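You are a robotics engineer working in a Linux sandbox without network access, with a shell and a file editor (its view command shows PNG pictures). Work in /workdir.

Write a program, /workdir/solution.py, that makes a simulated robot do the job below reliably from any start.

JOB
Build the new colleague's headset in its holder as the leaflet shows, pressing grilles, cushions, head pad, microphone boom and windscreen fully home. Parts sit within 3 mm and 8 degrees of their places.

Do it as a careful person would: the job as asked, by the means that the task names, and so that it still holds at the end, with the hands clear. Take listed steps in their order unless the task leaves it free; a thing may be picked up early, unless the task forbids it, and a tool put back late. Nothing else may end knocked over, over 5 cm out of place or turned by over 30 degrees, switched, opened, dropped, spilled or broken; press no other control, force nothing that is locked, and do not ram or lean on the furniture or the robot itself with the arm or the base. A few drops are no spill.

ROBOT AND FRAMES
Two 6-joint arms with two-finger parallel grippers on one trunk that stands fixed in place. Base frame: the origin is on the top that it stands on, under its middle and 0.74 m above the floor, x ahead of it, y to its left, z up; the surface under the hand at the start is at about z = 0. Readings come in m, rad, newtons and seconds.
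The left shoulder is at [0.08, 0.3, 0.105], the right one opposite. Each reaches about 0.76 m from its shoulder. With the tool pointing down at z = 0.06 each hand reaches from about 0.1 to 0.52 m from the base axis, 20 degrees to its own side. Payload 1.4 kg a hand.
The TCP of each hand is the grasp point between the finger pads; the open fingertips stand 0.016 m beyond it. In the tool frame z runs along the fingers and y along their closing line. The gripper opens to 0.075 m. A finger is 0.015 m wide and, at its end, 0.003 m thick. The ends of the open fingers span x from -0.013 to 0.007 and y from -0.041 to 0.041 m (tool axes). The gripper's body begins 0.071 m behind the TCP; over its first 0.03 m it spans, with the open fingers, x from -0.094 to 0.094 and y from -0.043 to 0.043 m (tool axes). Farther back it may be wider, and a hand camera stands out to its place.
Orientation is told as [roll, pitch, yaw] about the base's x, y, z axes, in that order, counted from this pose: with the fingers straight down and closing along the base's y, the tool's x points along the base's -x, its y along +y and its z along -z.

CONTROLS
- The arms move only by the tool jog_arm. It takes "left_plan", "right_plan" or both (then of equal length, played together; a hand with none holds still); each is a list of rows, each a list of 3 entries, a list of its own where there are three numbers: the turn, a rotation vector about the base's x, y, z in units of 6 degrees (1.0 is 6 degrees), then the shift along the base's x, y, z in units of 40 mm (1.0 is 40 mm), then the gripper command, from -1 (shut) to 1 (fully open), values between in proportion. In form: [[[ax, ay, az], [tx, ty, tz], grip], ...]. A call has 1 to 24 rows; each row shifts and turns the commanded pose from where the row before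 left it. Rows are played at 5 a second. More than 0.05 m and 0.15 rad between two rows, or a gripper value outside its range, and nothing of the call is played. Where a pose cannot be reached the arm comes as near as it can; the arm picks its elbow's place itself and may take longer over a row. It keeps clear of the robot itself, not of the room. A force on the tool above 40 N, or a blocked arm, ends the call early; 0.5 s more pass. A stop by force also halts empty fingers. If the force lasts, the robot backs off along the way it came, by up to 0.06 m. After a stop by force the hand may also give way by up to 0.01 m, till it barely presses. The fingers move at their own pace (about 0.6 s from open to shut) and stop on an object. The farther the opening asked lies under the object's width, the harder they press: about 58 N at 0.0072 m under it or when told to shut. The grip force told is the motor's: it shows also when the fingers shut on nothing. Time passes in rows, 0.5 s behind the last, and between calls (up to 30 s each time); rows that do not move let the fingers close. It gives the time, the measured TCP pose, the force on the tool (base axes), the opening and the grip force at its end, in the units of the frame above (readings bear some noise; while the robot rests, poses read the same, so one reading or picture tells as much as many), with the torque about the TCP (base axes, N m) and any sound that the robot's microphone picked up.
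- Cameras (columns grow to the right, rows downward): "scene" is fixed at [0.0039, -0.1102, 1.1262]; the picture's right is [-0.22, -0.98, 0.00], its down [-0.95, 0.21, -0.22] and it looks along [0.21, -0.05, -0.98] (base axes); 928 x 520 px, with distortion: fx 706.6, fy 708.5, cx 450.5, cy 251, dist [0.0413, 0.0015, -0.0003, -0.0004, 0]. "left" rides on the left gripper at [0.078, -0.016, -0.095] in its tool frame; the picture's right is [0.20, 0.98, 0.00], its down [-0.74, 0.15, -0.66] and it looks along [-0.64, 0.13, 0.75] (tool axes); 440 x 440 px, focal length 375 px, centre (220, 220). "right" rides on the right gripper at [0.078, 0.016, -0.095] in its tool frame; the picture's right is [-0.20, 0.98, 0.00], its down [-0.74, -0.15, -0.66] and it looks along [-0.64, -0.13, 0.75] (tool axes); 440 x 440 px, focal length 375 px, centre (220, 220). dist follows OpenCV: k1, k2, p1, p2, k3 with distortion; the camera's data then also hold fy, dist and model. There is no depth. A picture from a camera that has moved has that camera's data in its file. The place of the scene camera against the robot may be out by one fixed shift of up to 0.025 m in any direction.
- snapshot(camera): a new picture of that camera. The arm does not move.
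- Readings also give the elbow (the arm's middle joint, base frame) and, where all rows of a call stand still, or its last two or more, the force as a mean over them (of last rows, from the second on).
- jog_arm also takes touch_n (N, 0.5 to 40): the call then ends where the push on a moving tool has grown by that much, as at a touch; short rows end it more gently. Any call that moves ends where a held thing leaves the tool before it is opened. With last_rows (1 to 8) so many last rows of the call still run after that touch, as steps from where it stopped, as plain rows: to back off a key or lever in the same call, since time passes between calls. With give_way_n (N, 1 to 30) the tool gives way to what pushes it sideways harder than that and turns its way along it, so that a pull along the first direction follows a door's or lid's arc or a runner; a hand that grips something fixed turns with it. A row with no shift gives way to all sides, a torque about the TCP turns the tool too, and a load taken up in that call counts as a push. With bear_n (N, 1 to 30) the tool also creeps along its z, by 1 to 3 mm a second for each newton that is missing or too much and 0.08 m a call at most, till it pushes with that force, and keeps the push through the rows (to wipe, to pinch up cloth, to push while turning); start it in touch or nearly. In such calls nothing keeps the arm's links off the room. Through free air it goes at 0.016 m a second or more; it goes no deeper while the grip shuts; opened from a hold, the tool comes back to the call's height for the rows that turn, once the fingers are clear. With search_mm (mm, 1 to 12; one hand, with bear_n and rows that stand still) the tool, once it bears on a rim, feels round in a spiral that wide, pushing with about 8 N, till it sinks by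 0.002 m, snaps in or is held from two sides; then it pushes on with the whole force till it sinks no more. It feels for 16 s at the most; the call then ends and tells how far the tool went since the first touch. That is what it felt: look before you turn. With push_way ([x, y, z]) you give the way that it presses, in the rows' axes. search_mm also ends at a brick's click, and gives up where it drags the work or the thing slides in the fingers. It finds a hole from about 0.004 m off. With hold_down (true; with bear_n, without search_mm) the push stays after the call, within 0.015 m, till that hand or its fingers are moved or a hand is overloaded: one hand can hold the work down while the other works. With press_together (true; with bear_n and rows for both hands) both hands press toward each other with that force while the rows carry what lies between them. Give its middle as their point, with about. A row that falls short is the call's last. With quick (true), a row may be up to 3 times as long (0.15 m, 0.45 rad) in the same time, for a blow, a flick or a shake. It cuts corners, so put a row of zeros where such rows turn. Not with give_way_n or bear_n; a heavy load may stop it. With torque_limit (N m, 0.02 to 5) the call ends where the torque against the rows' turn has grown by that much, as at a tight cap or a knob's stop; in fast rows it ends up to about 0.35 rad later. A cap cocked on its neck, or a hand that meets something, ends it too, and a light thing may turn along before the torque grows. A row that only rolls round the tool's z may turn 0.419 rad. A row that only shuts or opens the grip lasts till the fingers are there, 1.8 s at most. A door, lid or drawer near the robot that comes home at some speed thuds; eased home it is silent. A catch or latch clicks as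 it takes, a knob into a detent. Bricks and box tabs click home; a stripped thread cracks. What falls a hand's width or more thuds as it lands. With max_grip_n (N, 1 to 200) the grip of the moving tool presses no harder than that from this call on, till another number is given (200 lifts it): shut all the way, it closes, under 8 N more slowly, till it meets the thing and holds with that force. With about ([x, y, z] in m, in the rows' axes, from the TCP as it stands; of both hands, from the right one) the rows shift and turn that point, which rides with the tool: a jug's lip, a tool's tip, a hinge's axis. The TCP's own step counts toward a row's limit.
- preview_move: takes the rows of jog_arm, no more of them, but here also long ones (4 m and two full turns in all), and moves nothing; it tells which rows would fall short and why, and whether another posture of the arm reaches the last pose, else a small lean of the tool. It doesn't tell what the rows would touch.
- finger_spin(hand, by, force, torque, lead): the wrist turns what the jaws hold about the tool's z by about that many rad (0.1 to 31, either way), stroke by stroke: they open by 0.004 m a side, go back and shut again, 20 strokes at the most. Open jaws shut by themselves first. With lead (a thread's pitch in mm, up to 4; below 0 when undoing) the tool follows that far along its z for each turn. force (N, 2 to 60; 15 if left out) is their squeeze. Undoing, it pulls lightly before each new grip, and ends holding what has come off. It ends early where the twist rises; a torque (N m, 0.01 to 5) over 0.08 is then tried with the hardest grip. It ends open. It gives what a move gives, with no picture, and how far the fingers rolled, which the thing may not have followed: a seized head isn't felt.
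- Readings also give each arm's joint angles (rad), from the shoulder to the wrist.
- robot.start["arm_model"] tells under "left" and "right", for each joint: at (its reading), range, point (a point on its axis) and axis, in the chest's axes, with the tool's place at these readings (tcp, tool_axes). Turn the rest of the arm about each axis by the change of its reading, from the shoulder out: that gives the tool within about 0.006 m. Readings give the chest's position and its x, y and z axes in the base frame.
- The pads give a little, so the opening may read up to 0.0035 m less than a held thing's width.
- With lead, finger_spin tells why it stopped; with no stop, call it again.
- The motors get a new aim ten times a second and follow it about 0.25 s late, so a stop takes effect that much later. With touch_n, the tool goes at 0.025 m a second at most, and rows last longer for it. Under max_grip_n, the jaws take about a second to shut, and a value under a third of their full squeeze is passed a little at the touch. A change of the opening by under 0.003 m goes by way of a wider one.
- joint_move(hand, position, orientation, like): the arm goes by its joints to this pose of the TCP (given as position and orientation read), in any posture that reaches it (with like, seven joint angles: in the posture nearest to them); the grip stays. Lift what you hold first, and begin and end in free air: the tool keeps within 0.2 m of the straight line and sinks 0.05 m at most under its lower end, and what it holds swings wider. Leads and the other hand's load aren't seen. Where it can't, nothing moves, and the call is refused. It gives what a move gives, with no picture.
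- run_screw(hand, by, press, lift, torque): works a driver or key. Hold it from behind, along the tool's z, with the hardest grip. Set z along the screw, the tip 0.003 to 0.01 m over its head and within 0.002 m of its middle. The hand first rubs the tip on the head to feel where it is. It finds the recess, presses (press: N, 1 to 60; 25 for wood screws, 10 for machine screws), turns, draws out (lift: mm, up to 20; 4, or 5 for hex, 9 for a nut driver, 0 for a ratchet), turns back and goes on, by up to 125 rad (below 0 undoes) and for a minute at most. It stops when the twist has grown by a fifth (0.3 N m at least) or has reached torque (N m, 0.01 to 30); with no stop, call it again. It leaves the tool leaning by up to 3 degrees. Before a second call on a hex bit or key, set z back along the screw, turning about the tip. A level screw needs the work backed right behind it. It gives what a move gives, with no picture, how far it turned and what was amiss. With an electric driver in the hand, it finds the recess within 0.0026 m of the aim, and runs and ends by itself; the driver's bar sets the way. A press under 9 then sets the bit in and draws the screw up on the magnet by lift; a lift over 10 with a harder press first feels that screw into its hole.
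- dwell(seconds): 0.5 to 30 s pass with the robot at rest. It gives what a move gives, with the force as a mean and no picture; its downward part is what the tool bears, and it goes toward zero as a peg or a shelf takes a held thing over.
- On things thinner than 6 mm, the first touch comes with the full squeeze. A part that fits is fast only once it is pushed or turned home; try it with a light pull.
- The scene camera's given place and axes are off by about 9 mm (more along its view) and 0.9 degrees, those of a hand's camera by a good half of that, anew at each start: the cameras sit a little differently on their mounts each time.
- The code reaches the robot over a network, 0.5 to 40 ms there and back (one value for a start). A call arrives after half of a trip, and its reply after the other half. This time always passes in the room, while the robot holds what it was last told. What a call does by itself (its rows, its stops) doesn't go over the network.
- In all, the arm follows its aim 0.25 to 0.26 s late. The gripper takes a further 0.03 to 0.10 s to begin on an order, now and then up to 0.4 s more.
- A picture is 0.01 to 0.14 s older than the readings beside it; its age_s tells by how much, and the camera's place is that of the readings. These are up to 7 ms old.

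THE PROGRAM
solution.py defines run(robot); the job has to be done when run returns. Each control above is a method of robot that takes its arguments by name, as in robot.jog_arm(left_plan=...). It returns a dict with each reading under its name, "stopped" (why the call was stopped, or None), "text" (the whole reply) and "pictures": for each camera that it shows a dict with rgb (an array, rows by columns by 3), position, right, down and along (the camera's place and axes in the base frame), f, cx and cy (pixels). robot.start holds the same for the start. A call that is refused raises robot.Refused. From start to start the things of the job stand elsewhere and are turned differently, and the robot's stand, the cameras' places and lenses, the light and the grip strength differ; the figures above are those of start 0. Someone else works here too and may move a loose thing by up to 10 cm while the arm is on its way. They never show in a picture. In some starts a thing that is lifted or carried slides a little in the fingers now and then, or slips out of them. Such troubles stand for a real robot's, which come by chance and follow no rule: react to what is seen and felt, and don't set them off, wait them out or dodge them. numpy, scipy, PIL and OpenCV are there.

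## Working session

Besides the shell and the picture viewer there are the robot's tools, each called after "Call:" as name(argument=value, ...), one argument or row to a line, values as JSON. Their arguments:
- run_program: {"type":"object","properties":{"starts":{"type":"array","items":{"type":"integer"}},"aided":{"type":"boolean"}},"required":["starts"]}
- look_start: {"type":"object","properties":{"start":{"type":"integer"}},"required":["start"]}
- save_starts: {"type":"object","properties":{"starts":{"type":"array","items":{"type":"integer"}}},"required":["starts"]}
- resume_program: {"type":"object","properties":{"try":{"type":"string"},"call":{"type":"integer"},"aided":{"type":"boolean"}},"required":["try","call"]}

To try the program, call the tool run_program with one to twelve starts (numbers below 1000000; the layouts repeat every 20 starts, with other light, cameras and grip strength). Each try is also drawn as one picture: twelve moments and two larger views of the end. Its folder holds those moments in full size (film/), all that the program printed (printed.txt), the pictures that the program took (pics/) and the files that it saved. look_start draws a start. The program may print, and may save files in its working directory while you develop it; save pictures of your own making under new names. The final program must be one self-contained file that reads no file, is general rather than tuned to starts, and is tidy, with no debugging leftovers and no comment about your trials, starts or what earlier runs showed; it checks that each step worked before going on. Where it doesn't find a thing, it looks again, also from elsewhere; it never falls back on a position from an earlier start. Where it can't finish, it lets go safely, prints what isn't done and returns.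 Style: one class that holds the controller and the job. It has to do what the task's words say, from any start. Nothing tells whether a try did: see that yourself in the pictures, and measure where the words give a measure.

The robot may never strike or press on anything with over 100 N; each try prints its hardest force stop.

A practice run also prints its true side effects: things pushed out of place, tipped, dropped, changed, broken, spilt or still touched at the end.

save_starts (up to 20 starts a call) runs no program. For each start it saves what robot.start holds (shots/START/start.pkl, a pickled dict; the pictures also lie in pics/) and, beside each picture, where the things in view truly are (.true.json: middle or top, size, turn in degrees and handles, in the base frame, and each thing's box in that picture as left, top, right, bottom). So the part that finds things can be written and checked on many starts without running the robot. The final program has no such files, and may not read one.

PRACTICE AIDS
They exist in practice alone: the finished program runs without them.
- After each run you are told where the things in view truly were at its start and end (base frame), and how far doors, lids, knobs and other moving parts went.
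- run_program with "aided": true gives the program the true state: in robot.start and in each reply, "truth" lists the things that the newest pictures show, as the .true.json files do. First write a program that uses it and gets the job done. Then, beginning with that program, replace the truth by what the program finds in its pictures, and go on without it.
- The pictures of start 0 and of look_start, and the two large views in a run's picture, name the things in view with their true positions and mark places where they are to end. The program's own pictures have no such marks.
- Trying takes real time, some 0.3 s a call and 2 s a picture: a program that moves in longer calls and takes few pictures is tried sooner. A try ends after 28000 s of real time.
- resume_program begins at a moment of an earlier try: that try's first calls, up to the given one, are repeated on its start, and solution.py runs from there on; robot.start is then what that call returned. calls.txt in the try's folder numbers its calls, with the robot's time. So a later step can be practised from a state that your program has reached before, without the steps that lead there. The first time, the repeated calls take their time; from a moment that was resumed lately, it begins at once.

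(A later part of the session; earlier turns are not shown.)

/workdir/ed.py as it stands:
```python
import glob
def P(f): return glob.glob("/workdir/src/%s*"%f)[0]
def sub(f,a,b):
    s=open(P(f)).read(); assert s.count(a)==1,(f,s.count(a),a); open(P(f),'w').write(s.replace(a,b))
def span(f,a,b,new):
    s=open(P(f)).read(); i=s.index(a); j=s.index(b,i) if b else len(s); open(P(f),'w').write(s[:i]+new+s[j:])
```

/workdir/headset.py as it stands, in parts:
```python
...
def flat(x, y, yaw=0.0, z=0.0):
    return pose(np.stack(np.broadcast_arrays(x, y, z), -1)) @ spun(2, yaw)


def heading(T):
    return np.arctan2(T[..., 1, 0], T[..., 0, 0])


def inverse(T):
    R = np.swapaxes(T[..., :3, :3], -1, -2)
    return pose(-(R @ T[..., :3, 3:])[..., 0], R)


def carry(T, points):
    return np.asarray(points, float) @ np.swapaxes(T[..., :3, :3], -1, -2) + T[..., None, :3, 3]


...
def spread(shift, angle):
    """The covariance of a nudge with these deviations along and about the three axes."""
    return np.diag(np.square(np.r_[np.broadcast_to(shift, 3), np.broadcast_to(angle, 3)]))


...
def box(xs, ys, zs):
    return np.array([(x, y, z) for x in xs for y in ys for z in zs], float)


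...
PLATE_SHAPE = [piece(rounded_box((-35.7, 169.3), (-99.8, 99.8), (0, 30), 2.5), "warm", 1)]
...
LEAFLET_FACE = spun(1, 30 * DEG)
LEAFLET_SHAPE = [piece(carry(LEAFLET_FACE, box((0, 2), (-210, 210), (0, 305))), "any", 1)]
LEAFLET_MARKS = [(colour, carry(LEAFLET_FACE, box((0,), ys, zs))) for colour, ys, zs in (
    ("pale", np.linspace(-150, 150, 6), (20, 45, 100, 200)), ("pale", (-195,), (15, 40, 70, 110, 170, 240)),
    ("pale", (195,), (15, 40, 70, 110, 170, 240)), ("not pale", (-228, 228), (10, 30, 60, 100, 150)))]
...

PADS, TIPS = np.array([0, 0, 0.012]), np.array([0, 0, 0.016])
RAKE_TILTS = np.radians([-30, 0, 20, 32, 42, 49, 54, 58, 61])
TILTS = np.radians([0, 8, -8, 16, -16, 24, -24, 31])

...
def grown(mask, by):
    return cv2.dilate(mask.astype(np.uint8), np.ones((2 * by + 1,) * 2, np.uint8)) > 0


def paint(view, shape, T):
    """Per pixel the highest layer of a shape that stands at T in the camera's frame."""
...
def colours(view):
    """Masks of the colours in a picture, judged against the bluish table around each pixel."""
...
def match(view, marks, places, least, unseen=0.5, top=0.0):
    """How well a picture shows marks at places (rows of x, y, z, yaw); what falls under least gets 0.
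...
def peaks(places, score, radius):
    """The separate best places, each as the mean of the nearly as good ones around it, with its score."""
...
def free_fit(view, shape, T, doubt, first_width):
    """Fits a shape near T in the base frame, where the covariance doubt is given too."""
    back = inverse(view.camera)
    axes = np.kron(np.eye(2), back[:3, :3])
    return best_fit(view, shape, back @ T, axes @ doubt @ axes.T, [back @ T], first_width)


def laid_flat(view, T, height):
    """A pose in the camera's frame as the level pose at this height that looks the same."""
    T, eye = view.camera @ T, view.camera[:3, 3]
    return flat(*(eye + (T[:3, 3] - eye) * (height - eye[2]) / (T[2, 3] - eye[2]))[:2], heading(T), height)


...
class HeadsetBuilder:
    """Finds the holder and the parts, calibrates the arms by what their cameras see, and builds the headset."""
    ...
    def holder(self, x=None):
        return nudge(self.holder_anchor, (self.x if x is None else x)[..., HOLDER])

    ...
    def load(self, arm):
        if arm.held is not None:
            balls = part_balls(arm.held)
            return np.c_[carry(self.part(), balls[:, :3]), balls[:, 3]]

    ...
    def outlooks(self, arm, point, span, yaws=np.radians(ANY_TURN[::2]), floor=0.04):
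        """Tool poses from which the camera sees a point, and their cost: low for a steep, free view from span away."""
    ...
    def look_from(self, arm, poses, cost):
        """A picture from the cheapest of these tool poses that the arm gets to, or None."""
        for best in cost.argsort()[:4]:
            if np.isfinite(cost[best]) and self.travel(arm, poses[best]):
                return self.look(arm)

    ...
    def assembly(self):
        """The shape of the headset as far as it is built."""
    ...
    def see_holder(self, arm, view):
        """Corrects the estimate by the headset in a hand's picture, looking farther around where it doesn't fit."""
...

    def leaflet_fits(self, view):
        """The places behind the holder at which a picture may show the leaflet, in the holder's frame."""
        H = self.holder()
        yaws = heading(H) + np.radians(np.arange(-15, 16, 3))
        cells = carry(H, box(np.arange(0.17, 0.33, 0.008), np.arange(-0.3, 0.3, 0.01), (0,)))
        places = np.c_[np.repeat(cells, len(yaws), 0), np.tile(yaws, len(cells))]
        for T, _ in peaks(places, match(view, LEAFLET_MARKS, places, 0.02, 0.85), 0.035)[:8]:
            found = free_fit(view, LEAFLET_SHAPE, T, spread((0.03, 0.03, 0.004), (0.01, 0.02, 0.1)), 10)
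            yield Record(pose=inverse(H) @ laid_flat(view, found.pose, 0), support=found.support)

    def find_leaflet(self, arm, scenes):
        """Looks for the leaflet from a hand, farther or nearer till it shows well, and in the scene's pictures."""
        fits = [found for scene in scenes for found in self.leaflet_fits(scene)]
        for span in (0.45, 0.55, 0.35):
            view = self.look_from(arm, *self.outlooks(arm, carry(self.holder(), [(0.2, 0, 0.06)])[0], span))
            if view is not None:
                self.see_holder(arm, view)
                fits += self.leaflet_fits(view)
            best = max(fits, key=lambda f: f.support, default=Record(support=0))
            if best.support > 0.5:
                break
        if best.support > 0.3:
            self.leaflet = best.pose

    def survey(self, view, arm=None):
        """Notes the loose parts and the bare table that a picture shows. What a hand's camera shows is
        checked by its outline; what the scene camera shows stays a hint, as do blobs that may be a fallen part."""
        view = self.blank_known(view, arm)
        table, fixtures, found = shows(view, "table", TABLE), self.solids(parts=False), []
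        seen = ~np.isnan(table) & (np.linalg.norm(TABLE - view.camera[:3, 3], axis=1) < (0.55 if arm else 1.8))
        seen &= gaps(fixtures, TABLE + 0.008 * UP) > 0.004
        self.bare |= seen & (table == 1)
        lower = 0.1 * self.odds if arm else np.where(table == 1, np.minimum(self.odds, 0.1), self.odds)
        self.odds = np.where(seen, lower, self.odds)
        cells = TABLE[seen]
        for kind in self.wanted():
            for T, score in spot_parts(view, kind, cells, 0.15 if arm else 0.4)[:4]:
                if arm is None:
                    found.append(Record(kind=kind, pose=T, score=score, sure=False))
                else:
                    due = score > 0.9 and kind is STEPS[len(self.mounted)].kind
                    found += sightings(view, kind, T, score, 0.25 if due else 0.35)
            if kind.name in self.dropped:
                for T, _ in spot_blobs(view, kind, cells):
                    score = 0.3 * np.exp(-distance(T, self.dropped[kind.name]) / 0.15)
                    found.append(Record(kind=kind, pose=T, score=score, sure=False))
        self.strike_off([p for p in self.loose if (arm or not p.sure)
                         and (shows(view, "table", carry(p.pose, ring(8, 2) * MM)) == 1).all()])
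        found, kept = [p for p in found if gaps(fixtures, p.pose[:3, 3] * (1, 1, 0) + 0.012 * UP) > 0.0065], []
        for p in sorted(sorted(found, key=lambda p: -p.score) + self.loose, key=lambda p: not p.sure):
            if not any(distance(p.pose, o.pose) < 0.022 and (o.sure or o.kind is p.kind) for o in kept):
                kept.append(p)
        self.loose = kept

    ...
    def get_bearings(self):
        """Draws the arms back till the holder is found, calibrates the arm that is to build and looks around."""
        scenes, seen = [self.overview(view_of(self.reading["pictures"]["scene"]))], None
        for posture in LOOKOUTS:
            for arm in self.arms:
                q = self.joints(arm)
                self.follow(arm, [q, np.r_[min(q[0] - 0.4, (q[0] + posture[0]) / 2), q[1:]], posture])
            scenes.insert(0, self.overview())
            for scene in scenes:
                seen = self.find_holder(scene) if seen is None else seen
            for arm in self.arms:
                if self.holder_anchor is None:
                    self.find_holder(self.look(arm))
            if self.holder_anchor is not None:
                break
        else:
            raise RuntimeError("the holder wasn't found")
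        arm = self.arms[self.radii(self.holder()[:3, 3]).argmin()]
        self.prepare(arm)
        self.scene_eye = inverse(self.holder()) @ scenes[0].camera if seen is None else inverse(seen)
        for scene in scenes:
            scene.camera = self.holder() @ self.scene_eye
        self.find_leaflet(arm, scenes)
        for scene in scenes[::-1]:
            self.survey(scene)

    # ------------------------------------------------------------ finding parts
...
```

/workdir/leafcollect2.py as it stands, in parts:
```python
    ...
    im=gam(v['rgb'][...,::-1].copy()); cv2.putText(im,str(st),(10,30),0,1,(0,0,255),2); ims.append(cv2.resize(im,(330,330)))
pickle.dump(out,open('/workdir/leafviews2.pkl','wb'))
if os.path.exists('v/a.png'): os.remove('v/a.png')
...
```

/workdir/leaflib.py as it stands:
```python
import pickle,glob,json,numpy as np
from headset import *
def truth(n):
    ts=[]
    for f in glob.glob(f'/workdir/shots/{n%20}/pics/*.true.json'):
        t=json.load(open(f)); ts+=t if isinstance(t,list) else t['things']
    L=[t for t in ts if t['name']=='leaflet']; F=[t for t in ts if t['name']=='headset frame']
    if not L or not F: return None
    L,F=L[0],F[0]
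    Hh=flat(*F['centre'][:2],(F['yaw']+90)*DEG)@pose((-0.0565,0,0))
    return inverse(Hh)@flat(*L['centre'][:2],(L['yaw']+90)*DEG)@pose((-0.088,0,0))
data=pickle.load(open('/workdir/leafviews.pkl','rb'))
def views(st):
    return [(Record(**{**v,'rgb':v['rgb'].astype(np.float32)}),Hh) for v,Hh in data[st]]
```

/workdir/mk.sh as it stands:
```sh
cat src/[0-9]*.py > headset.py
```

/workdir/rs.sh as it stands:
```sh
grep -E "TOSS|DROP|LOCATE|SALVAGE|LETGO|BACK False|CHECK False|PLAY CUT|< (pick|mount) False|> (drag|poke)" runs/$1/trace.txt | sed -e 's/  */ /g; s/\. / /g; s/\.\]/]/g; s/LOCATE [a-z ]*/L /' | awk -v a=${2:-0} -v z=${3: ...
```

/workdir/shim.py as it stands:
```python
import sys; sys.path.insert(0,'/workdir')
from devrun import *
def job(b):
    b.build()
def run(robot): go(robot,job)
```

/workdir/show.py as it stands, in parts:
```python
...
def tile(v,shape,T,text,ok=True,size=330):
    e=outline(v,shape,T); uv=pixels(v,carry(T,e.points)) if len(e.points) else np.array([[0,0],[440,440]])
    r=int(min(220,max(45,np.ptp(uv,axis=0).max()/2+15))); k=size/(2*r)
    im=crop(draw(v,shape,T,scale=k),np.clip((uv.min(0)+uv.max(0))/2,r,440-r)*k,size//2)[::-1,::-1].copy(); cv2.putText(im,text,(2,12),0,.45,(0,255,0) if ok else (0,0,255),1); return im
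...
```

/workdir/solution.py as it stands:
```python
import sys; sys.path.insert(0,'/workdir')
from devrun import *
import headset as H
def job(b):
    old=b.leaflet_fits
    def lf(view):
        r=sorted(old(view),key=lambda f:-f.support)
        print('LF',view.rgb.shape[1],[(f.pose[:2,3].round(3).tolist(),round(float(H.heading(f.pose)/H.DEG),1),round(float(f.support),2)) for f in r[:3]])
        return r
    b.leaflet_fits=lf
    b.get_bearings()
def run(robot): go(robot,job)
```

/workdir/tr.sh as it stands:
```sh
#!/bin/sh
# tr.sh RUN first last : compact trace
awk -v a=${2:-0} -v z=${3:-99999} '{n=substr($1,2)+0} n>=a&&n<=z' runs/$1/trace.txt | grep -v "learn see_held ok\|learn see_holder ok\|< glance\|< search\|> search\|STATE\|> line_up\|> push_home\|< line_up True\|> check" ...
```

View /workdir/v/a.png

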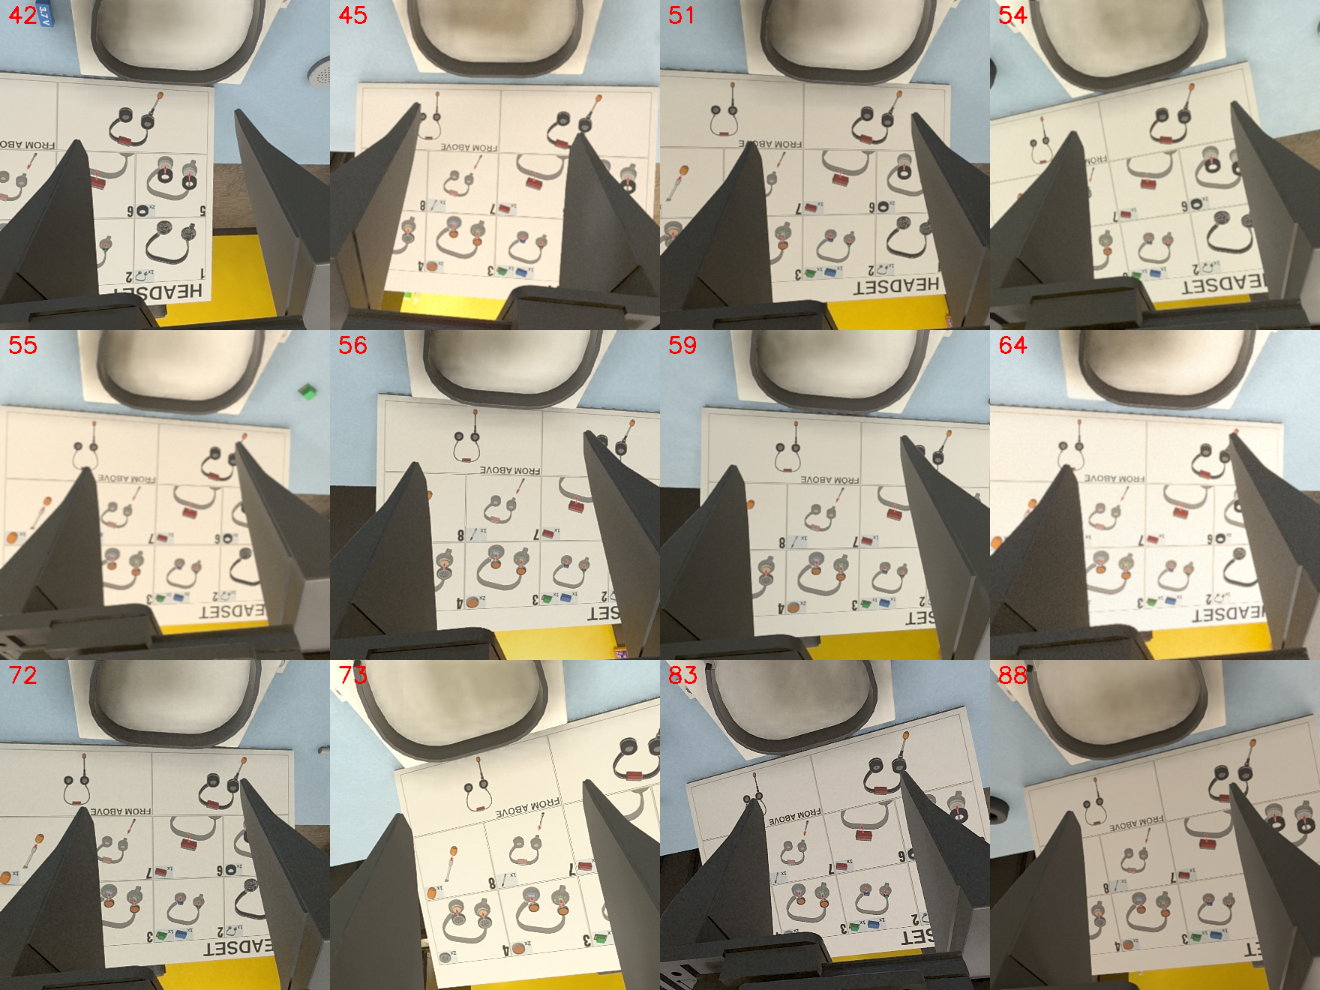

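```bash
cd /workdir && cat > /tmp/lt3.py <<'E'
import sys; sys.path.insert(0,'/workdir')
from leaflib import *
D=pickle.load(open('/workdir/leafviews2.pkl','rb'))
ref={11:(0.203,-0.028),15:(0.223,0.0),16:(0.199,0.067),18:(0.223,0.003),19:(0.213,0.062)}
for st,vs in D.items():
    t=truth(st); t=flat(*ref[st%20]) if t is None else t
    for v,Hh in vs:
        view=Record(**{**v,'rgb':v['rgb'].astype(np.float32)})
        yaws = heading(Hh) + np.radians(np.arange(-15, 16, 3))
        cells = carry(Hh, box(np.arange(0.17, 0.33, 0.008), np.arange(-0.3, 0.3, 0.01), (0,)))
        places = np.c_[np.repeat(cells, len(yaws), 0), np.tile(yaws, len(cells))]
        pk=peaks(places, match(view, LEAFLET_MARKS, places, 0.02, 0.85), 0.035)[:8]
        out=[]
        for T,sc in pk:
            f=free_fit(view, LEAFLET_SHAPE, T, spread((0.03, 0.03, 0.004), (0.01, 0.02, 0.1)), 10); T=laid_flat(view,f.pose,0)
            m=match(view,LEAFLET_MARKS,np.array([[*T[:3,3],heading(T)]]),0,0.85)[0]
            out.append((f.support*m,f.support,m,*(1000*(inverse(Hh)@T-t))[:2,3]))
        out.sort(reverse=True); o=[out[0]]+[x for x in out if abs(x[4]-out[0][4])>12][:1]
        print(st,'hand ' if view.rgb.shape[1]==440 else 'scene',' | '.join('%.2f (%.2f %.2f) %4.0f %4.0f'%x for x in o))
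E
python3 /tmp/lt3.py
```

```text
42 scene 0.46 (0.60 0.76)   -9    0 | 0.05 (0.16 0.33)   26   15
42 scene 0.41 (0.58 0.70)   -9    0 | 0.04 (0.17 0.25)   27   13
42 hand  0.11 (0.40 0.27)   -5  104 | 0.08 (0.57 0.13)    4    7
45 scene 0.30 (0.56 0.53)   -5   -6 | 0.11 (0.34 0.32)  -41   20
45 scene 0.15 (0.50 0.30)   -5   -6 | 0.06 (0.29 0.22)   -4   60
45 hand  0.41 (0.56 0.74)   -6    3 | 0.16 (0.47 0.34)   -6   82
51 scene 0.21 (0.51 0.41)   -7   -7 | 0.04 (0.17 0.25)  -25  -42
51 scene 0.26 (0.56 0.47)   -7   -7 | 0.11 (0.25 0.45)  -16   13
51 hand  0.19 (0.40 0.48)   -7    0 | 0.07 (0.21 0.32)  -27  -17
54 scene 0.03 (0.21 0.14)   -1   48 | 0.02 (0.21 0.11)   -2   31
54 scene 0.03 (0.23 0.11)   -2   33 | 0.02 (0.13 0.15)    8  351
54 hand  0.13 (0.56 0.24)   -6    2 | 0.08 (0.45 0.19)   -1  118
55 scene 0.05 (0.24 0.19)   -2   -7 | 0.02 (0.08 0.23)   16   39
55 scene 0.10 (0.49 0.21)   -4   -7 | 0.05 (0.22 0.24)  -27  -30
55 hand  0.30 (0.47 0.63)   -7    5 | 0.22 (0.52 0.43)   -7  -35
56 scene 0.16 (0.38 0.41)  -14    2 | 0.01 (0.10 0.08)    8  212
56 scene 0.24 (0.45 0.53)  -17   -1 | 0.02 (0.09 0.22)   25  -31
56 hand  0.16 (0.46 0.35)   -6   -2 | 0.07 (0.29 0.23)   -5 -104
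56 hand  0.07 (0.43 0.17)   -1   -4 | 0.07 (0.48 0.14)   -1  211
56 hand  0.10 (0.35 0.28)   -1  -60 | 0.08 (0.40 0.20)   -4   -7
59 scene 0.32 (0.59 0.55)   -7    1 | 0.11 (0.35 0.33)  -29  -12
59 scene 0.15 (0.55 0.27)   -8    0 | 0.07 (0.39 0.17)  -45  -22
59 scene 0.23 (0.52 0.44)   -7    0 | 0.06 (0.16 0.35)  -15   20
59 hand  0.23 (0.58 0.40)   -5   -4 | 0.10 (0.47 0.22)   -3 -111
64 scene 0.00 (0.15 0.03)  -48 -316 | 0.00 (0.09 0.04)  -38 -258
64 scene 0.01 (0.54 0.03)   -9  -23 | 0.00 (0.10 0.04)   74 -277
64 scene 0.01 (0.54 0.03)   -9  -23 | 0.00 (0.07 0.05)   93 -299
64 scene 0.01 (0.54 0.03)   -9  -23 | 0.00 (0.09 0.02)   82 -297
64 hand  0.34 (0.58 0.58)   -7    5 | 0.20 (0.53 0.38)   -7  -35
72 scene 0.07 (0.34 0.20)    2   36 | 0.06 (0.56 0.11)   -8    5
72 scene 0.07 (0.23 0.30)    1   33 | 0.03 (0.11 0.26)   76  282
72 hand  0.34 (0.56 0.61)   -7    3 | 0.11 (0.43 0.25)    7 -300
73 scene 0.05 (0.29 0.16)   30  176 | 0.04 (0.38 0.11)   31  -14
73 scene 0.04 (0.33 0.14)   29  170 | 0.04 (0.20 0.20)   20  189
73 scene 0.06 (0.38 0.16)   29  168 | 0.04 (0.21 0.21)   20  189
73 scene 0.07 (0.37 0.19)   29  165 | 0.05 (0.25 0.19)   33  181
73 hand  0.13 (0.42 0.31)   -3  -48 | 0.11 (0.54 0.19)   -4  210
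83 scene 0.18 (0.39 0.47)   -1  -23 | 0.01 (0.12 0.11)  -35    6
83 scene 0.19 (0.39 0.49)   -1  -24 | 0.02 (0.15 0.13)   16  307
83 hand  0.50 (0.63 0.80)   -6    3 | 0.10 (0.52 0.20)   -7   67
88 scene 0.05 (0.47 0.10)    0    0 | 0.02 (0.30 0.06)   14  -40
88 scene 0.03 (0.48 0.05)    1   -0 | 0.02 (0.32 0.05)   -5   20
88 hand  0.41 (0.58 0.72)   -5    2 | 0.18 (0.59 0.31)   -5   59
```

```bash
cd /workdir && cat > /tmp/lt4.py <<'E'
import sys; sys.path.insert(0,'/workdir')
from leaflib import *
D=pickle.load(open('/workdir/leafviews2.pkl','rb'))
ref={11:(0.203,-0.028),15:(0.223,0.0),16:(0.199,0.067),18:(0.223,0.003),19:(0.213,0.062)}
M=[("thing",carry(LEAFLET_FACE,box((0,),np.linspace(-160,160,9),(12,30,60)))),
   *[("thing",carry(LEAFLET_FACE,box((0,),(200*s,),(12,25,40)))) for s in (-1,1)],
   *[("table",box((-8,0,8),(222*s,232*s),(0,))) for s in (-1,1)],
   ("table",box((-14,),np.linspace(-200,200,17),(0,)))]
b=HeadsetBuilder.__new__(HeadsetBuilder); b.mounted=[]
for st,vs in D.items():
    t=truth(st); t=flat(*ref[st%20]) if t is None else t
    for v,Hh in vs:
        view=Record(**{**v,'rgb':v['rgb'].astype(np.float32)})
        if view.rgb.shape[1]!=440: continue
        colours(view)
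        view.hidden=view.hidden|grown(paint(view,PLATE_SHAPE+b.assembly(),inverse(view.camera)@Hh),2)
        yaws = heading(Hh) + np.radians(np.arange(-15, 16, 3))
        cells = carry(Hh, box(np.arange(0.17, 0.33, 0.008), np.arange(-0.3, 0.3, 0.01), (0,)))
        places = np.c_[np.repeat(cells, len(yaws), 0), np.tile(yaws, len(cells))]
        pk=peaks(places, match(view, M, places, 0.1, 0.85), 0.035)[:8]
        out=[]
        for T,sc in pk:
            f=free_fit(view, LEAFLET_SHAPE, T, spread((0.01, 0.01, 0.004), (0.01, 0.02, 0.05)), 8); T=laid_flat(view,f.pose,0)
            m=match(view,M,np.array([[*T[:3,3],heading(T)]]),0,0.85)[0]
            out.append((f.support*m,f.support,m,sc,*(1000*(inverse(Hh)@T-t))[:2,3]))
        out.sort(reverse=True); o=[out[0]]+[x for x in out if abs(x[5]-out[0][5])>12][:1]
        print(st,' | '.join('%.2f (%.2f %.2f %.2f) %4.0f %4.0f'%x for x in o))
E
python3 /tmp/lt4.py
```

```text
42 0.25 (0.61 0.40 0.47)   -7    3 | 0.10 (0.33 0.31 0.32)   -4 -114
45 0.35 (0.50 0.69 0.69)   -6   -5 | 0.09 (0.20 0.45 0.48)  -11   84
51 0.29 (0.57 0.51 0.51)   -7    0 | 0.16 (0.50 0.32 0.33)   -4 -212
54 0.27 (0.55 0.50 0.56)   -6    2 | 0.07 (0.47 0.14 0.34)  -15 -210
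55 0.31 (0.47 0.65 0.66)   -7    5 | 0.08 (0.18 0.47 0.49)  -11  -89
56 0.30 (0.60 0.50 0.50)   -6   -2 | 0.08 (0.23 0.33 0.34)   -6  141
56 0.26 (0.54 0.47 0.48)   -9   -1 | 0.16 (0.54 0.29 0.31)   -9  211
56 0.27 (0.57 0.48 0.49)   -6   -4 | 0.17 (0.38 0.46 0.46)  -10   14
59 0.34 (0.58 0.59 0.63)   -5   -4 | 0.03 (0.52 0.06 0.50)   -6   39
64 0.38 (0.58 0.65 0.71)   -7    5 | 0.06 (0.29 0.19 0.47)  -10  -81
72 0.35 (0.60 0.59 0.62)   -7    3 | 0.08 (0.42 0.19 0.43)  -12  118
73 0.30 (0.62 0.48 0.48)   -6   -3 | 0.20 (0.46 0.43 0.41)  -11   16
83 0.53 (0.63 0.84 0.85)   -6   -0 | 0.07 (0.37 0.19 0.47)  -10  115
88 0.45 (0.58 0.78 0.75)   -5    2 | 0.12 (0.51 0.23 0.51)   -6   58
```

```bash
cd /workdir && python3 - <<'E'
from ed import *
span('2','LEAFLET_MARKS = [','\n\nPADS, TIPS','''LEAFLET_MARKS = [("thing", carry(LEAFLET_FACE, box((0,), np.linspace(-160, 160, 9), (12, 30, 60)))),
                 *[("thing", carry(LEAFLET_FACE, box((0,), (200 * side,), (12, 25, 40)))) for side in (-1, 1)],
                 *[("table", box((-8, 0, 8), (222 * side, 232 * side), (0,))) for side in (-1, 1)],
                 ("table", box((-14,), np.linspace(-200, 200, 17), (0,)))]
''')
span('5','    def leaflet_fits(self, view):','    def survey(self','''    def leaflet_fits(self, view):
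        """The places behind the holder at which a picture may show the leaflet, in the holder's frame, with scores."""
        H = self.holder()
        yaws = heading(H) + np.radians(np.arange(-15, 16, 3))
        cells = carry(H, box(np.arange(0.17, 0.33, 0.008), np.arange(-0.3, 0.3, 0.01), (0,)))
        places = np.c_[np.repeat(cells, len(yaws), 0), np.tile(yaws, len(cells))]
        view.hidden |= grown(paint(view, PLATE_SHAPE + self.assembly(), inverse(view.camera) @ H), 2)
        for T, _ in peaks(places, match(view, LEAFLET_MARKS, places, 0.1, 0.85), 0.035)[:8]:
            found = free_fit(view, LEAFLET_SHAPE, T, spread((0.01, 0.01, 0.004), (0.01, 0.02, 0.05)), 8)
            T = laid_flat(view, found.pose, 0)
            score = found.support * match(view, LEAFLET_MARKS, np.array([[*T[:3, 3], heading(T)]]), 0, 0.85)[0]
            yield Record(pose=inverse(H) @ T, score=score)

    def find_leaflet(self, arm):
        """Looks for the leaflet from farther or nearer and from the sides till it shows well."""
        best = Record(pose=None, score=0.12)
        for y, span in ((0, 0.45), (0, 0.55), (-0.12, 0.38), (0.12, 0.38)):
            view = self.look_from(arm, *self.outlooks(arm, carry(self.holder(), [(0.2, y, 0.06)])[0], span))
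            if view is not None:
                self.see_holder(arm, view)
                best = max([best, *self.leaflet_fits(view)], key=lambda found: found.score)
            if best.score > 0.24:
                break
        self.leaflet = best.pose

''')
sub('5','''        self.scene_eye = inverse(self.holder()) @ scenes[0].camera if seen is None else inverse(seen)
        for scene in scenes:
            scene.camera = self.holder() @ self.scene_eye
        self.find_leaflet(arm, scenes)
        for scene in scenes[::-1]:
            self.survey(scene)
''','''        self.find_leaflet(arm)
        self.scene_eye = inverse(self.holder()) @ scenes[0].camera if seen is None else inverse(seen)
        for scene in scenes[::-1]:
            scene.camera = self.holder() @ self.scene_eye
            self.survey(scene)
''')
E
sh mk.sh; cp shim.py solution.py; awk 'length>120' headset.py; for s in 73 74 75 76 77 78 79 80 83 85 88 89; do echo "$s snaps $(grep -c 'HEARD.*snap' runs/048_start$s/trace.txt) pops $(grep -c 'HEARD.*pop' runs/048_start$s/trace.txt) thud $(grep -c 'HEARD.*thud' runs/048_start$s/trace.txt) calls $(tail -1 runs/048_start$s/calls.txt | cut -c1-20)"; done; sh rs.sh 048_start74 | head -90
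```

```text
73 snaps 7 pops 0 thud 0 calls 672 860.5 s jog_arm
74 snaps 7 pops 0 thud 0 calls 1758 3143.8 s jog_ar
75 snaps 7 pops 0 thud 0 calls 626 682.2 s jog_arm
76 snaps 7 pops 0 thud 0 calls 649 757.6 s jog_arm
77 snaps 7 pops 0 thud 0 calls 742 960.5 s jog_arm
78 snaps 7 pops 0 thud 0 calls 726 835.6 s jog_arm
79 snaps 7 pops 0 thud 0 calls 562 646.1 s jog_arm
80 snaps 7 pops 0 thud 0 calls 566 682.0 s jog_arm
83 snaps 3 pops 0 thud 0 calls 730 1243.3 s jog_arm
85 snaps 7 pops 0 thud 0 calls 769 976.8 s jog_arm
88 snaps 7 pops 0 thud 0 calls 760 1044.6 s jog_arm
89 snaps 7 pops 0 thud 0 calls 617 757.6 s jog_arm
[65] LETGO slant 0 w 11.2
[219] > drag speaker
[285] < pick False
[295] < pick False
[539] < pick False
[547] < pick False
[555] < pick False
[570] < pick False
[588] < pick False
[611] < pick False
[644] < pick False
[647] PLAY CUT None [('right hand out of reach, approached as far as the arm can', "row 11 (row 11: the arm would meet the robot's body; short by 0.00
[678] < pick False
[725] < pick False
[778] < pick False
[820] < pick False
[877] < pick False
[947] PLAY CUT None [('left hand out of reach, approached as far as the arm can', 'row 3 (row 3: joint 4 at its end (1 is at the shoulder); short by 0
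[948] PLAY CUT None [('left hand out of reach, approached as far as the arm can', 'row 1 (row 1: joint 4 at its end (1 is at the shoulder); short by 0
[949] PLAY CUT None [('left hand out of reach, approached as far as the arm can', 'row 1 (row 1: joint 4 at its end (1 is at the shoulder); short by 0
[949] < pick False
[1012] PLAY CUT None [('left hand out of reach, approached as far as the arm can', 'row 3 (row 3: joint 4 at its end (1 is at the shoulder); short by 
[1013] PLAY CUT None [('left hand out of reach, approached as far as the arm can', 'row 1 (row 1: joint 4 at its end (1 is at the shoulder); short by 
[1014] PLAY CUT None [('left hand out of reach, approached as far as the arm can', 'row 1 (row 1: joint 4 at its end (1 is at the shoulder); short by 
[1014] < pick False
[1075] PLAY CUT None [('left hand out of reach, approached as far as the arm can', "row 16 (row 16: the arm would meet the robot's body; short by 0.00
[1079] PLAY CUT None [('left hand out of reach, approached as far as the arm can', "row 1 (row 1: the arm would meet the robot's body; short by 0.009 
[1080] < pick False
[1148] < pick False
[1209] < pick False
[1274] < pick False
[1343] < pick False
[1411] < pick False
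[1483] < pick False
[1550] < pick False
[1606] > drag microphone boom
[1614] PLAY CUT None [('left hand out of reach, approached as far as the arm can', "row 2 (row 2: the arm would meet the robot's body; short by 0.003 
[1615] PLAY CUT None [('left hand out of reach, approached as far as the arm can', "row 1 (row 1: the arm would meet the robot's body; short by 0.004 
[1712] LETGO slant 0 w 20.8
[1721] < pick False
```

```bash
cd /workdir && ./tr.sh 048_start74 530 1700 | grep -v "see_part ok" | cut -c1-130 | head -130
```

```text
[532] REFUSED [0] 2 fall short: row 23, 24 (row 23: the arm would meet the robot's body; short by 0.006 m and 0.017 rad; no clear 
[533] REFUSED [1] 3 fall short: row 23, 24 (row 23: the arm would meet the robot's body; short by 0.006 m and 0.035 rad; no clear 
[534] REFUSED [1] 3 fall short: row 23, 24 (row 23: the arm would meet the robot's body; short by 0.004 m and 0.017 rad; no clear 
[535] REFUSED [1] 3 uld fall short: row 24 (row 24: the arm would meet the robot's body; short by 0.021 m and 0.087 rad; no clear 
[536] REFUSED [0] 2 fall short: row 23, 24 (row 23: the arm would meet the robot's body; short by 0.006 m and 0.017 rad; no clear 
[537] REFUSED [1] 3 ould fall short: row 24 (row 24: the arm would meet the robot's body; short by 0.021 m and 0.07 rad; no clear 
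[538] REFUSED [1] 3 uld fall short: row 24 (row 24: the arm would meet the robot's body; short by 0.016 m and 0.052 rad; no clear 
[539] REFUSED [1] 3 fall short: row 23, 24 (row 23: the arm would meet the robot's body; short by 0.013 m and 0.052 rad; no clear 
[539] < pick False
[539] > pick left microphone boom
[540] REFUSED [0] 2 fall short: row 23, 24 (row 23: the arm would meet the robot's body; short by 0.009 m and 0.035 rad; no clear 
[541] REFUSED [1] 3 fall short: row 23, 24 (row 23: the arm would meet the robot's body; short by 0.014 m and 0.07 rad; no clear p
[542] REFUSED [1] 3 0.03 m and 0.122 rad; no clear posture reaches the last pose from here; it does with the tool turned by [0.506
[543] REFUSED [1] 3 uld fall short: row 24 (row 24: the arm would meet the robot's body; short by 0.012 m and 0.052 rad; no clear 
[544] REFUSED [0] 2 fall short: row 23, 24 (row 23: the arm would meet the robot's body; short by 0.009 m and 0.035 rad; no clear 
[545] REFUSED [1] 3 0.016 m and 0.07 rad; no clear posture reaches the last pose from here; it does with the tool turned by [0.506
[546] REFUSED [1] 3 .026 m and 0.105 rad; no clear posture reaches the last pose from here; it does with the tool turned by [0.506
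[547] REFUSED [1] 3 .007 m and 0.035 rad; no clear posture reaches the last pose from here; it does with the tool turned by [0.506
[547] < pick False
[547] > pick left microphone boom
[548] REFUSED [0] 2 16 m and 0.175 rad; no clear posture reaches the last pose from here; it does with the tool turned by [0.419, 
[549] REFUSED [1] 3 27 m and 0.262 rad; no clear posture reaches the last pose from here; it does with the tool turned by [0.419, 
[550] REFUSED [1] 3 13 m and 0.105 rad; no clear posture reaches the last pose from here; it does with the tool turned by [0.419, 
[551] REFUSED [1] 3 .003 m and 0.0 rad; no clear posture reaches the last pose from here; it does with the tool turned by [0.419, 
[552] REFUSED [0] 2 16 m and 0.175 rad; no clear posture reaches the last pose from here; it does with the tool turned by [0.419, 
[553] REFUSED [1] 3 018 m and 0.14 rad; no clear posture reaches the last pose from here; it does with the tool turned by [0.419, 
[554] REFUSED [1] 3 016 m and 0.14 rad; no clear posture reaches the last pose from here; it does with the tool turned by [0.419, 
[555] REFUSED [1] 3 23 m and 0.227 rad; no clear posture reaches the last pose from here; it does with the tool turned by [0.419, 
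[555] < pick False
glance [555]
[559] > pick left microphone boom
[563] REFUSED [0] 2 0.02 m and 0.07 rad; no clear posture reaches the last pose from here; it does with the tool turned by [0.506,
[564] REFUSED [1] 3 .025 m and 0.087 rad; no clear posture reaches the last pose from here; it does with the tool turned by [0.506
[565] REFUSED [1] 3 .008 m and 0.035 rad; no clear posture reaches the last pose from here; it does with the tool turned by [0.506
[566] REFUSED [1] 3 .006 m and 0.017 rad; no clear posture reaches the last pose from here; it does with the tool turned by [0.506
[567] REFUSED [0] 2 0.02 m and 0.07 rad; no clear posture reaches the last pose from here; it does with the tool turned by [0.506,
[568] REFUSED [1] 3 0.01 m and 0.035 rad; no clear posture reaches the last pose from here; it does with the tool turned by [0.506
[569] REFUSED [1] 3 .022 m and 0.087 rad; no clear posture reaches the last pose from here; it does with the tool turned by [0.506
[570] REFUSED [1] 3 0.023 m and 0.07 rad; no clear posture reaches the last pose from here; it does with the tool turned by [0.506
[570] < pick False
glance [570] [574]
[577] > pick left microphone boom
[581] REFUSED [0] 2 .018 m and 0.209 rad; no clear posture reaches the last pose from here; it does with the tool turned by [0.419
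[582] REFUSED [1] 3 .032 m and 0.332 rad; no clear posture reaches the last pose from here; it does with the tool turned by [0.419
[583] REFUSED [1] 3 0.016 m and 0.14 rad; no clear posture reaches the last pose from here; it does with the tool turned by [0.419
[584] REFUSED [1] 3 .028 m and 0.279 rad; no clear posture reaches the last pose from here; it does with the tool turned by [0.419
[585] REFUSED [0] 2 .018 m and 0.209 rad; no clear posture reaches the last pose from here; it does with the tool turned by [0.419
[586] REFUSED [1] 3 .005 m and 0.052 rad; no clear posture reaches the last pose from here; it does with the tool turned by [0.419
[587] REFUSED [1] 3 .019 m and 0.157 rad; no clear posture reaches the last pose from here; it does with the tool turned by [0.419
[588] REFUSED [1] 3 0.01 m and 0.122 rad; no clear posture reaches the last pose from here; it does with the tool turned by [0.419
[588] < pick False
glance [588] [592] [597]
[600] > pick left microphone boom
[604] REFUSED [0] 2 fall short: row 23, 24 (row 23: the arm would meet the robot's body; short by 0.014 m and 0.14 rad; no clear p
[605] REFUSED [1] 3 fall short: row 23, 24 (row 23: the arm would meet the robot's body; short by 0.005 m and 0.052 rad; no clear 
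[606] REFUSED [1] 3 uld fall short: row 24 (row 24: the arm would meet the robot's body; short by 0.023 m and 0.157 rad; no clear 
[607] REFUSED [1] 3 uld fall short: row 24 (row 24: the arm would meet the robot's body; short by 0.027 m and 0.192 rad; no clear 
[608] REFUSED [0] 2 fall short: row 23, 24 (row 23: the arm would meet the robot's body; short by 0.014 m and 0.14 rad; no clear p
[609] REFUSED [1] 3 uld fall short: row 24 (row 24: the arm would meet the robot's body; short by 0.032 m and 0.332 rad; no clear 
[610] REFUSED [1] 3 uld fall short: row 24 (row 24: the arm would meet the robot's body; short by 0.019 m and 0.157 rad; no clear 
[611] REFUSED [1] 3 uld fall short: row 24 (row 24: the arm would meet the robot's body; short by 0.011 m and 0.105 rad; no clear 
[611] < pick False
glance [611] [615] [622] [626]
[633] > pick left microphone boom
[637] REFUSED [1] 3 .027 m and 0.227 rad; no clear posture reaches the last pose from here; it does with the tool turned by [0.401
[638] REFUSED [1] 3 .039 m and 0.384 rad; no clear posture reaches the last pose from here; it does with the tool turned by [0.401
[639] REFUSED [1] 3 .031 m and 0.297 rad; no clear posture reaches the last pose from here; it does with the tool turned by [0.401
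[640] REFUSED [2] 4 0.018 m and 0.07 rad; no clear posture reaches the last pose from here; it does with the tool turned by [0.401
[641] REFUSED [0] 2 .005 m and 0.052 rad; no clear posture reaches the last pose from here; it does with the tool turned by [0.401
[642] REFUSED [1] 3 0.012 m and 0.14 rad; no clear posture reaches the last pose from here; it does with the tool turned by [0.401
[643] REFUSED [1] 3 .025 m and 0.297 rad; no clear posture reaches the last pose from here; it does with the tool turned by [0.401
[644] REFUSED [1] 3 .014 m and 0.175 rad; no clear posture reaches the last pose from here; it does with the tool turned by [0.401
[644] < pick False
glance [644]
[647] PLAY CUT None [('right ', "row 11 (row 11: the arm would meet the robot's body; short by 0.006 m and 0.017 rad)")]
glance [648] [656] [663] [667]
[674] > pick left microphone boom
[675] REFUSED [2] 4 fall short: row 23, 24 (row 23: the arm would meet the robot's body; short by 0.006 m and 0.035 rad; no clear 
[676] REFUSED [3] 5 hort: row 21, 22, 23, 24 (row 21: the arm would meet the robot's body; short by 0.005 m and 0.0 rad; no clear 
[677] REFUSED [3] 5 d fall short: row 23, 24 (row 23: the arm would meet the robot's body; short by 0.008 m and 0.0 rad; no clear 
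[678] REFUSED [2] 4 d fall short: row 23, 24 (row 23: the arm would meet the robot's body; short by 0.005 m and 0.0 rad; no clear 
[678] < pick False
glance [678] [683] [691] [696] [699] [707]
[714] > pick left microphone boom
[718] REFUSED [0] 2 012 m and 0.052 rad; no clear posture reaches the last pose from here; it does with the tool turned by [0.192,
[719] REFUSED [1] 3 .017 m and 0.07 rad; no clear posture reaches the last pose from here; it does with the tool turned by [0.192,
[720] REFUSED [1] 3 27 m and 0.105 rad; no clear posture reaches the last pose from here; it does with the tool turned by [0.384, 
[721] REFUSED [1] 3 0.003 m and 0.0 rad; no clear posture reaches the last pose from here; it does with the tool turned by [0.192,
[722] REFUSED [0] 2 012 m and 0.052 rad; no clear posture reaches the last pose from here; it does with the tool turned by [0.192,
[723] REFUSED [1] 3 .016 m and 0.07 rad; no clear posture reaches the last pose from here; it does with the tool turned by [0.192,
[724] REFUSED [1] 3 009 m and 0.035 rad; no clear posture reaches the last pose from here; it does with the tool turned by [0.192,
[725] REFUSED [1] 3 .021 m and 0.07 rad; no clear posture reaches the last pose from here; it does with the tool turned by [0.192,
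[725] < pick False
glance [725] [728] [735] [739] [745] [753] [760]
[767] > pick left microphone boom
[771] REFUSED [0] 2 008 m and 0.035 rad; no clear posture reaches the last pose from here; it does with the tool turned by [0.384,
[772] REFUSED [1] 3 .012 m and 0.07 rad; no clear posture reaches the last pose from here; it does with the tool turned by [0.384,
[773] REFUSED [1] 3 027 m and 0.087 rad; no clear posture reaches the last pose from here; it does with the tool turned by [0.384,
[774] REFUSED [1] 3 .03 m and 0.122 rad; no clear posture reaches the last pose from here; it does with the tool turned by [0.384,
[775] REFUSED [0] 2 008 m and 0.035 rad; no clear posture reaches the last pose from here; it does with the tool turned by [0.384,
[776] REFUSED [1] 3 006 m and 0.017 rad; no clear posture reaches the last pose from here; it does with the tool turned by [0.384,
[777] REFUSED [1] 3 024 m and 0.087 rad; no clear posture reaches the last pose from here; it does with the tool turned by [0.384,
[778] REFUSED [1] 3 007 m and 0.052 rad; no clear posture reaches the last pose from here; it does with the tool turned by [0.384,
[778] < pick False
glance [778] [781] [787] [791] [795] [803] [809] [813]
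[820] > pick left microphone boom
[820] < pick False
glance [820] [824] [829] [836] [840] [848] [854] [858] [862]
[866] > pick left microphone boom
[870] REFUSED [0] 2 012 m and 0.052 rad; no clear posture reaches the last pose from here; it does with the tool turned by [0.209,
[871] REFUSED [1] 3 026 m and 0.087 rad; no clear posture reaches the last pose from here; it does with the tool turned by [0.209,
[872] REFUSED [1] 3 028 m and 0.122 rad; no clear posture reaches the last pose from here; it does with the tool turned by [0.209,
[873] REFUSED [1] 3 .033 m and 0.14 rad; no clear posture reaches the last pose from here; it does with the tool turned by [0.209,
[874] REFUSED [0] 2 012 m and 0.052 rad; no clear posture reaches the last pose from here; it does with the tool turned by [0.209,
[875] REFUSED [1] 3 008 m and 0.035 rad; no clear posture reaches the last pose from here; it does with the tool turned by [0.209,
[876] REFUSED [1] 3 012 m and 0.052 rad; no clear posture reaches the last pose from here; it does with the tool turned by [0.209,
[877] REFUSED [1] 3 .017 m and 0.07 rad; no clear posture reaches the last pose from here; it does with the tool turned by [0.209,
[877] < pick False
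glance [877] [881] [889] [896] [903] [910] [913] [919] [927] [933]
[938] > pick left microphone boom
[939] REFUSED [1] 3 .024 m and 0.087 rad; no clear posture reaches the last pose from here; it does with the tool turned by [0.506
[940] REFUSED [1] 3 .005 m and 0.017 rad; no clear posture reaches the last pose from here; it does with the tool turned by [0.506
[941] REFUSED [1] 3 .022 m and 0.087 rad; no clear posture reaches the last pose from here; it does with the tool turned by [0.506
[942] REFUSED [2] 4 0.004 m and 0.0 rad; no clear posture reaches the last pose from here; it does with the tool turned by [0.506,
[943] REFUSED [1] 3 .011 m and 0.052 rad; no clear posture reaches the last pose from here; it does with the tool turned by [0.506
[944] REFUSED [1] 3 0.01 m and 0.07 rad; no clear posture reaches the last pose from here; it does with the tool turned by [0.506,
[945] REFUSED [1] 3 0.004 m and 0.0 rad; no clear posture reaches the last pose from here; it does with the tool turned by [0.506,
[946] REFUSED [1] 3 .014 m and 0.087 rad; no clear posture reaches the last pose from here; it does with the tool turned by [0.506
[947] PLAY CUT None [('left ', 'row 3 (row 3: joint 4 at its end (1 is at the shoulder); short by 0.006 m and 0.0 rad)')]
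[948] PLAY CUT None [('left ', 'row 1 (row 1: joint 4 at its end (1 is at the shoulder); short by 0.009 m and 0.017 rad)')]
```

```bash
cd /workdir && grep -n "class Replay" -A32 devrun.py | cut -c1-200; sed -n 60,126p src/1_geometry.py; grep -c REFUSED runs/04[4-8]_*/trace.txt | grep -v ":0" | tr '\n' ' ' | sed 's/runs.//g; s/.trace.txt//g'
```

```text
20:class Replay:
21-    Refused=type('Refused',(Exception,),{})
22-    def __init__(s,folder):
23-        s.folder=folder; s.start,s.all=pickle.load(open(folder+'/calls.pkl','rb')); s.calls=[]; s.pics=piclist(folder,s.all)
24-    def __getattr__(s,name):
25-        import cv2
26-        def call(**kw):
27-            if len(s.calls)>=len(s.all): raise SystemExit
28-            n,k,r=s.all[len(s.calls)]; s.calls.append((n,k,r))
29-            if n!=name: print('DIVERGED at',len(s.calls),n,name); raise SystemExit
30-            r=dict(r); r['pictures']={c:{**p,'rgb':cv2.imread(s.pics[len(s.calls)])[...,::-1].copy()} for c,p in r.get('pictures',{}).items()}
31-            return r
32-        return call
33-def traced(H,robot,out):
34-    """Subclass of the builder that writes what it does to out."""
35-    B=H.HeadsetBuilder; last={}
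36-    def log(*a): print(f'[{len(robot.calls)}]',*a,file=out,flush=True)
37-    if not hasattr(H,'_bf'): H._bf=H.best_fit
38-    def bf(*a): last['f']=H._bf(*a); last['a']=a; last.setdefault('all',[]).append((last['f'],a)); return last['f']
39-    H.best_fit=bf
40-    class T(B):
41-        def learn(s,view,shape,seen_as,*a,**k):
42-            last['all']=[]; x0=s.x.copy(); G=seen_as(s.x); ok=B.learn(s,view,shape,seen_as,*a,**k); N=seen_as(s.x)
43-            f,last['a']=min(last['all'],key=lambda fa:np.linalg.norm(H.step_between(fa[0].pose,N)*(1,1,1,.03,.03,.03))) if ok else max(last['all'],key=lambda fa:fa[0].support); d=H.step_between(G,f
44-            log('  learn',sys._getframe(1).f_code.co_name,('ok' if f is last['all'][0][0] else 'WIDE %.2f'%last['all'][0][0].support) if ok else 'NO','sup %.2f n %d surp %.0f'%(f.support,f.count,f.
45-            if hasattr(T,'hook'): T.hook(s,view,shape,f,ok,sys._getframe(1).f_code.co_name)
46-            return ok
47-        def play(s,arm,aims,*a,**k):
48-            try: ok=B.play(s,arm,aims,*a,**k)
49-            except InterruptedError:
50-                log('  DROP',arm.held.name,s.reading['stopped'],'w %.1f'%(s.width(arm)*1000),(s.tool(arm)@s.part())[:3,3],'inH',(H.inverse(s.holder())@s.tool(arm)@s.part())[:3,3],s.reading.get('hea
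51-            if s.reading.get('heard'): log('  HEARD',s.reading['heard'])
52-            if not ok: log('  PLAY CUT',s.reading['stopped'],[(k,v) for k,v in s.reading.items() if 'reach' in k])

def step_between(A, B):
    R = B[..., :3, :3] @ np.swapaxes(A[..., :3, :3], -1, -2)
    vector = Rotation.from_matrix(R.reshape(-1, 3, 3)).as_rotvec().reshape(R.shape[:-1])
    return np.concatenate([B[..., :3, 3] - A[..., :3, 3], vector], -1)


def upward(tools):
    """The steepest way in the fingers' plane, on which they pass what lies between them."""
    way = UP - tools[..., :3, 1] * tools[..., 2:3, 1]
    return way / np.linalg.norm(way, axis=-1, keepdims=True)


def distance(A, B):
    return np.linalg.norm(A[..., :3, 3] - B[..., :3, 3], axis=-1)


def spread(shift, angle):
    """The covariance of a nudge with these deviations along and about the three axes."""
    return np.diag(np.square(np.r_[np.broadcast_to(shift, 3), np.broadcast_to(angle, 3)]))


# ---------------------------------------------------------------- kinematics

JOINTS = [0, 1, 3, 4, 5, 6]
SHOULDER_OFFSET, WRIST_OFFSET, WRIST = 0.02, 0.0739, (-0.0441, 0.0, -0.1663)


def arm_model(given, chest):
    axis = np.array(given["axis"])[JOINTS]
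    return Record(at=np.array(given["at"])[JOINTS], limits=np.array(given["range"])[JOINTS],
                  point=np.array(given["point"])[JOINTS] + chest, axis=axis / np.linalg.norm(axis, axis=1)[:, None],
                  tool=pose(np.add(given["tcp"], chest), Rotation.from_matrix(given["tool_axes"]).as_matrix().T))


def forward(model, q):
    """The tool's pose, a point on each joint's axis and the Jacobian at these joint angles."""
    R, t, points, axes = np.eye(3), np.zeros(np.shape(q)[:-1] + (3,)), [], []
    for point, axis, angle in zip(model.point, model.axis, np.moveaxis(q - model.at, -1, 0)):
        K = np.cross(np.eye(3), axis)
        points.append(R @ point + t)
        R = R @ (np.eye(3) + np.multiply.outer(np.sin(angle), K) + np.multiply.outer(1 - np.cos(angle), K @ K))
        axes.append(R @ axis)
        t = points[-1] - R @ point
    tool, points, axes = pose(t, R) @ model.tool, np.stack(points, -2), np.stack(axes, -2)
    jacobian = np.concatenate([np.cross(axes, tool[..., None, :3, 3] - points), axes], -1)
    return Record(tool=tool, points=points, axes=axes, jacobian=np.swapaxes(jacobian, -1, -2))


def backward(model, T, offsets=0.0):
    """Joint readings for tool poses, and how far they stay from the joints' limits (below 0: out of reach)."""
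    upper, fore = np.diff(model.point[1:4], axis=0)
    crook = model.at[1] + model.at[2] - np.arctan2(np.hypot(*fore[:2]), fore[2])
    upper, fore = np.linalg.norm(upper), np.linalg.norm(fore)
    mirror = np.diag([1, np.sign(model.axis[0, 2]), 1, 1])
    T = mirror @ shifted(T, -np.r_[model.point[0, :2], model.point[1, 2]]) @ mirror
    x, y, z = np.moveaxis(carry(T, [WRIST])[..., 0, :], -1, 0)
    yaw = np.arctan2(y, x)
    R = spun(2, -yaw) @ T
    pitch = np.arctan2(R[..., 0, 2], R[..., 2, 2]) % (2 * np.pi)
    r, z = np.hypot(x, y) - SHOULDER_OFFSET - WRIST_OFFSET * np.sin(pitch), z - WRIST_OFFSET * np.cos(pitch)
    bend = np.arccos(np.clip((r * r + z * z - upper ** 2 - fore ** 2) / (2 * upper * fore), -1, 1))
    shoulder = np.arctan2(r, z) - np.arctan2(fore * np.sin(bend), upper + fore * np.cos(bend))
    q = np.stack([yaw, shoulder, bend + crook, pitch - shoulder - bend - crook,
                  np.arccos(np.clip(R[..., 1, 2], -1, 1)), np.arctan2(R[..., 1, 0], R[..., 1, 1])], -1) - offsets
    room = np.minimum(q - model.limits[:, 0], model.limits[:, 1] - q).min(-1)
    return q, np.minimum(room, (bend - 0.2) / 2)
046_start54:71 047_start54:2 047_start73:401 048_start74:148 
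```

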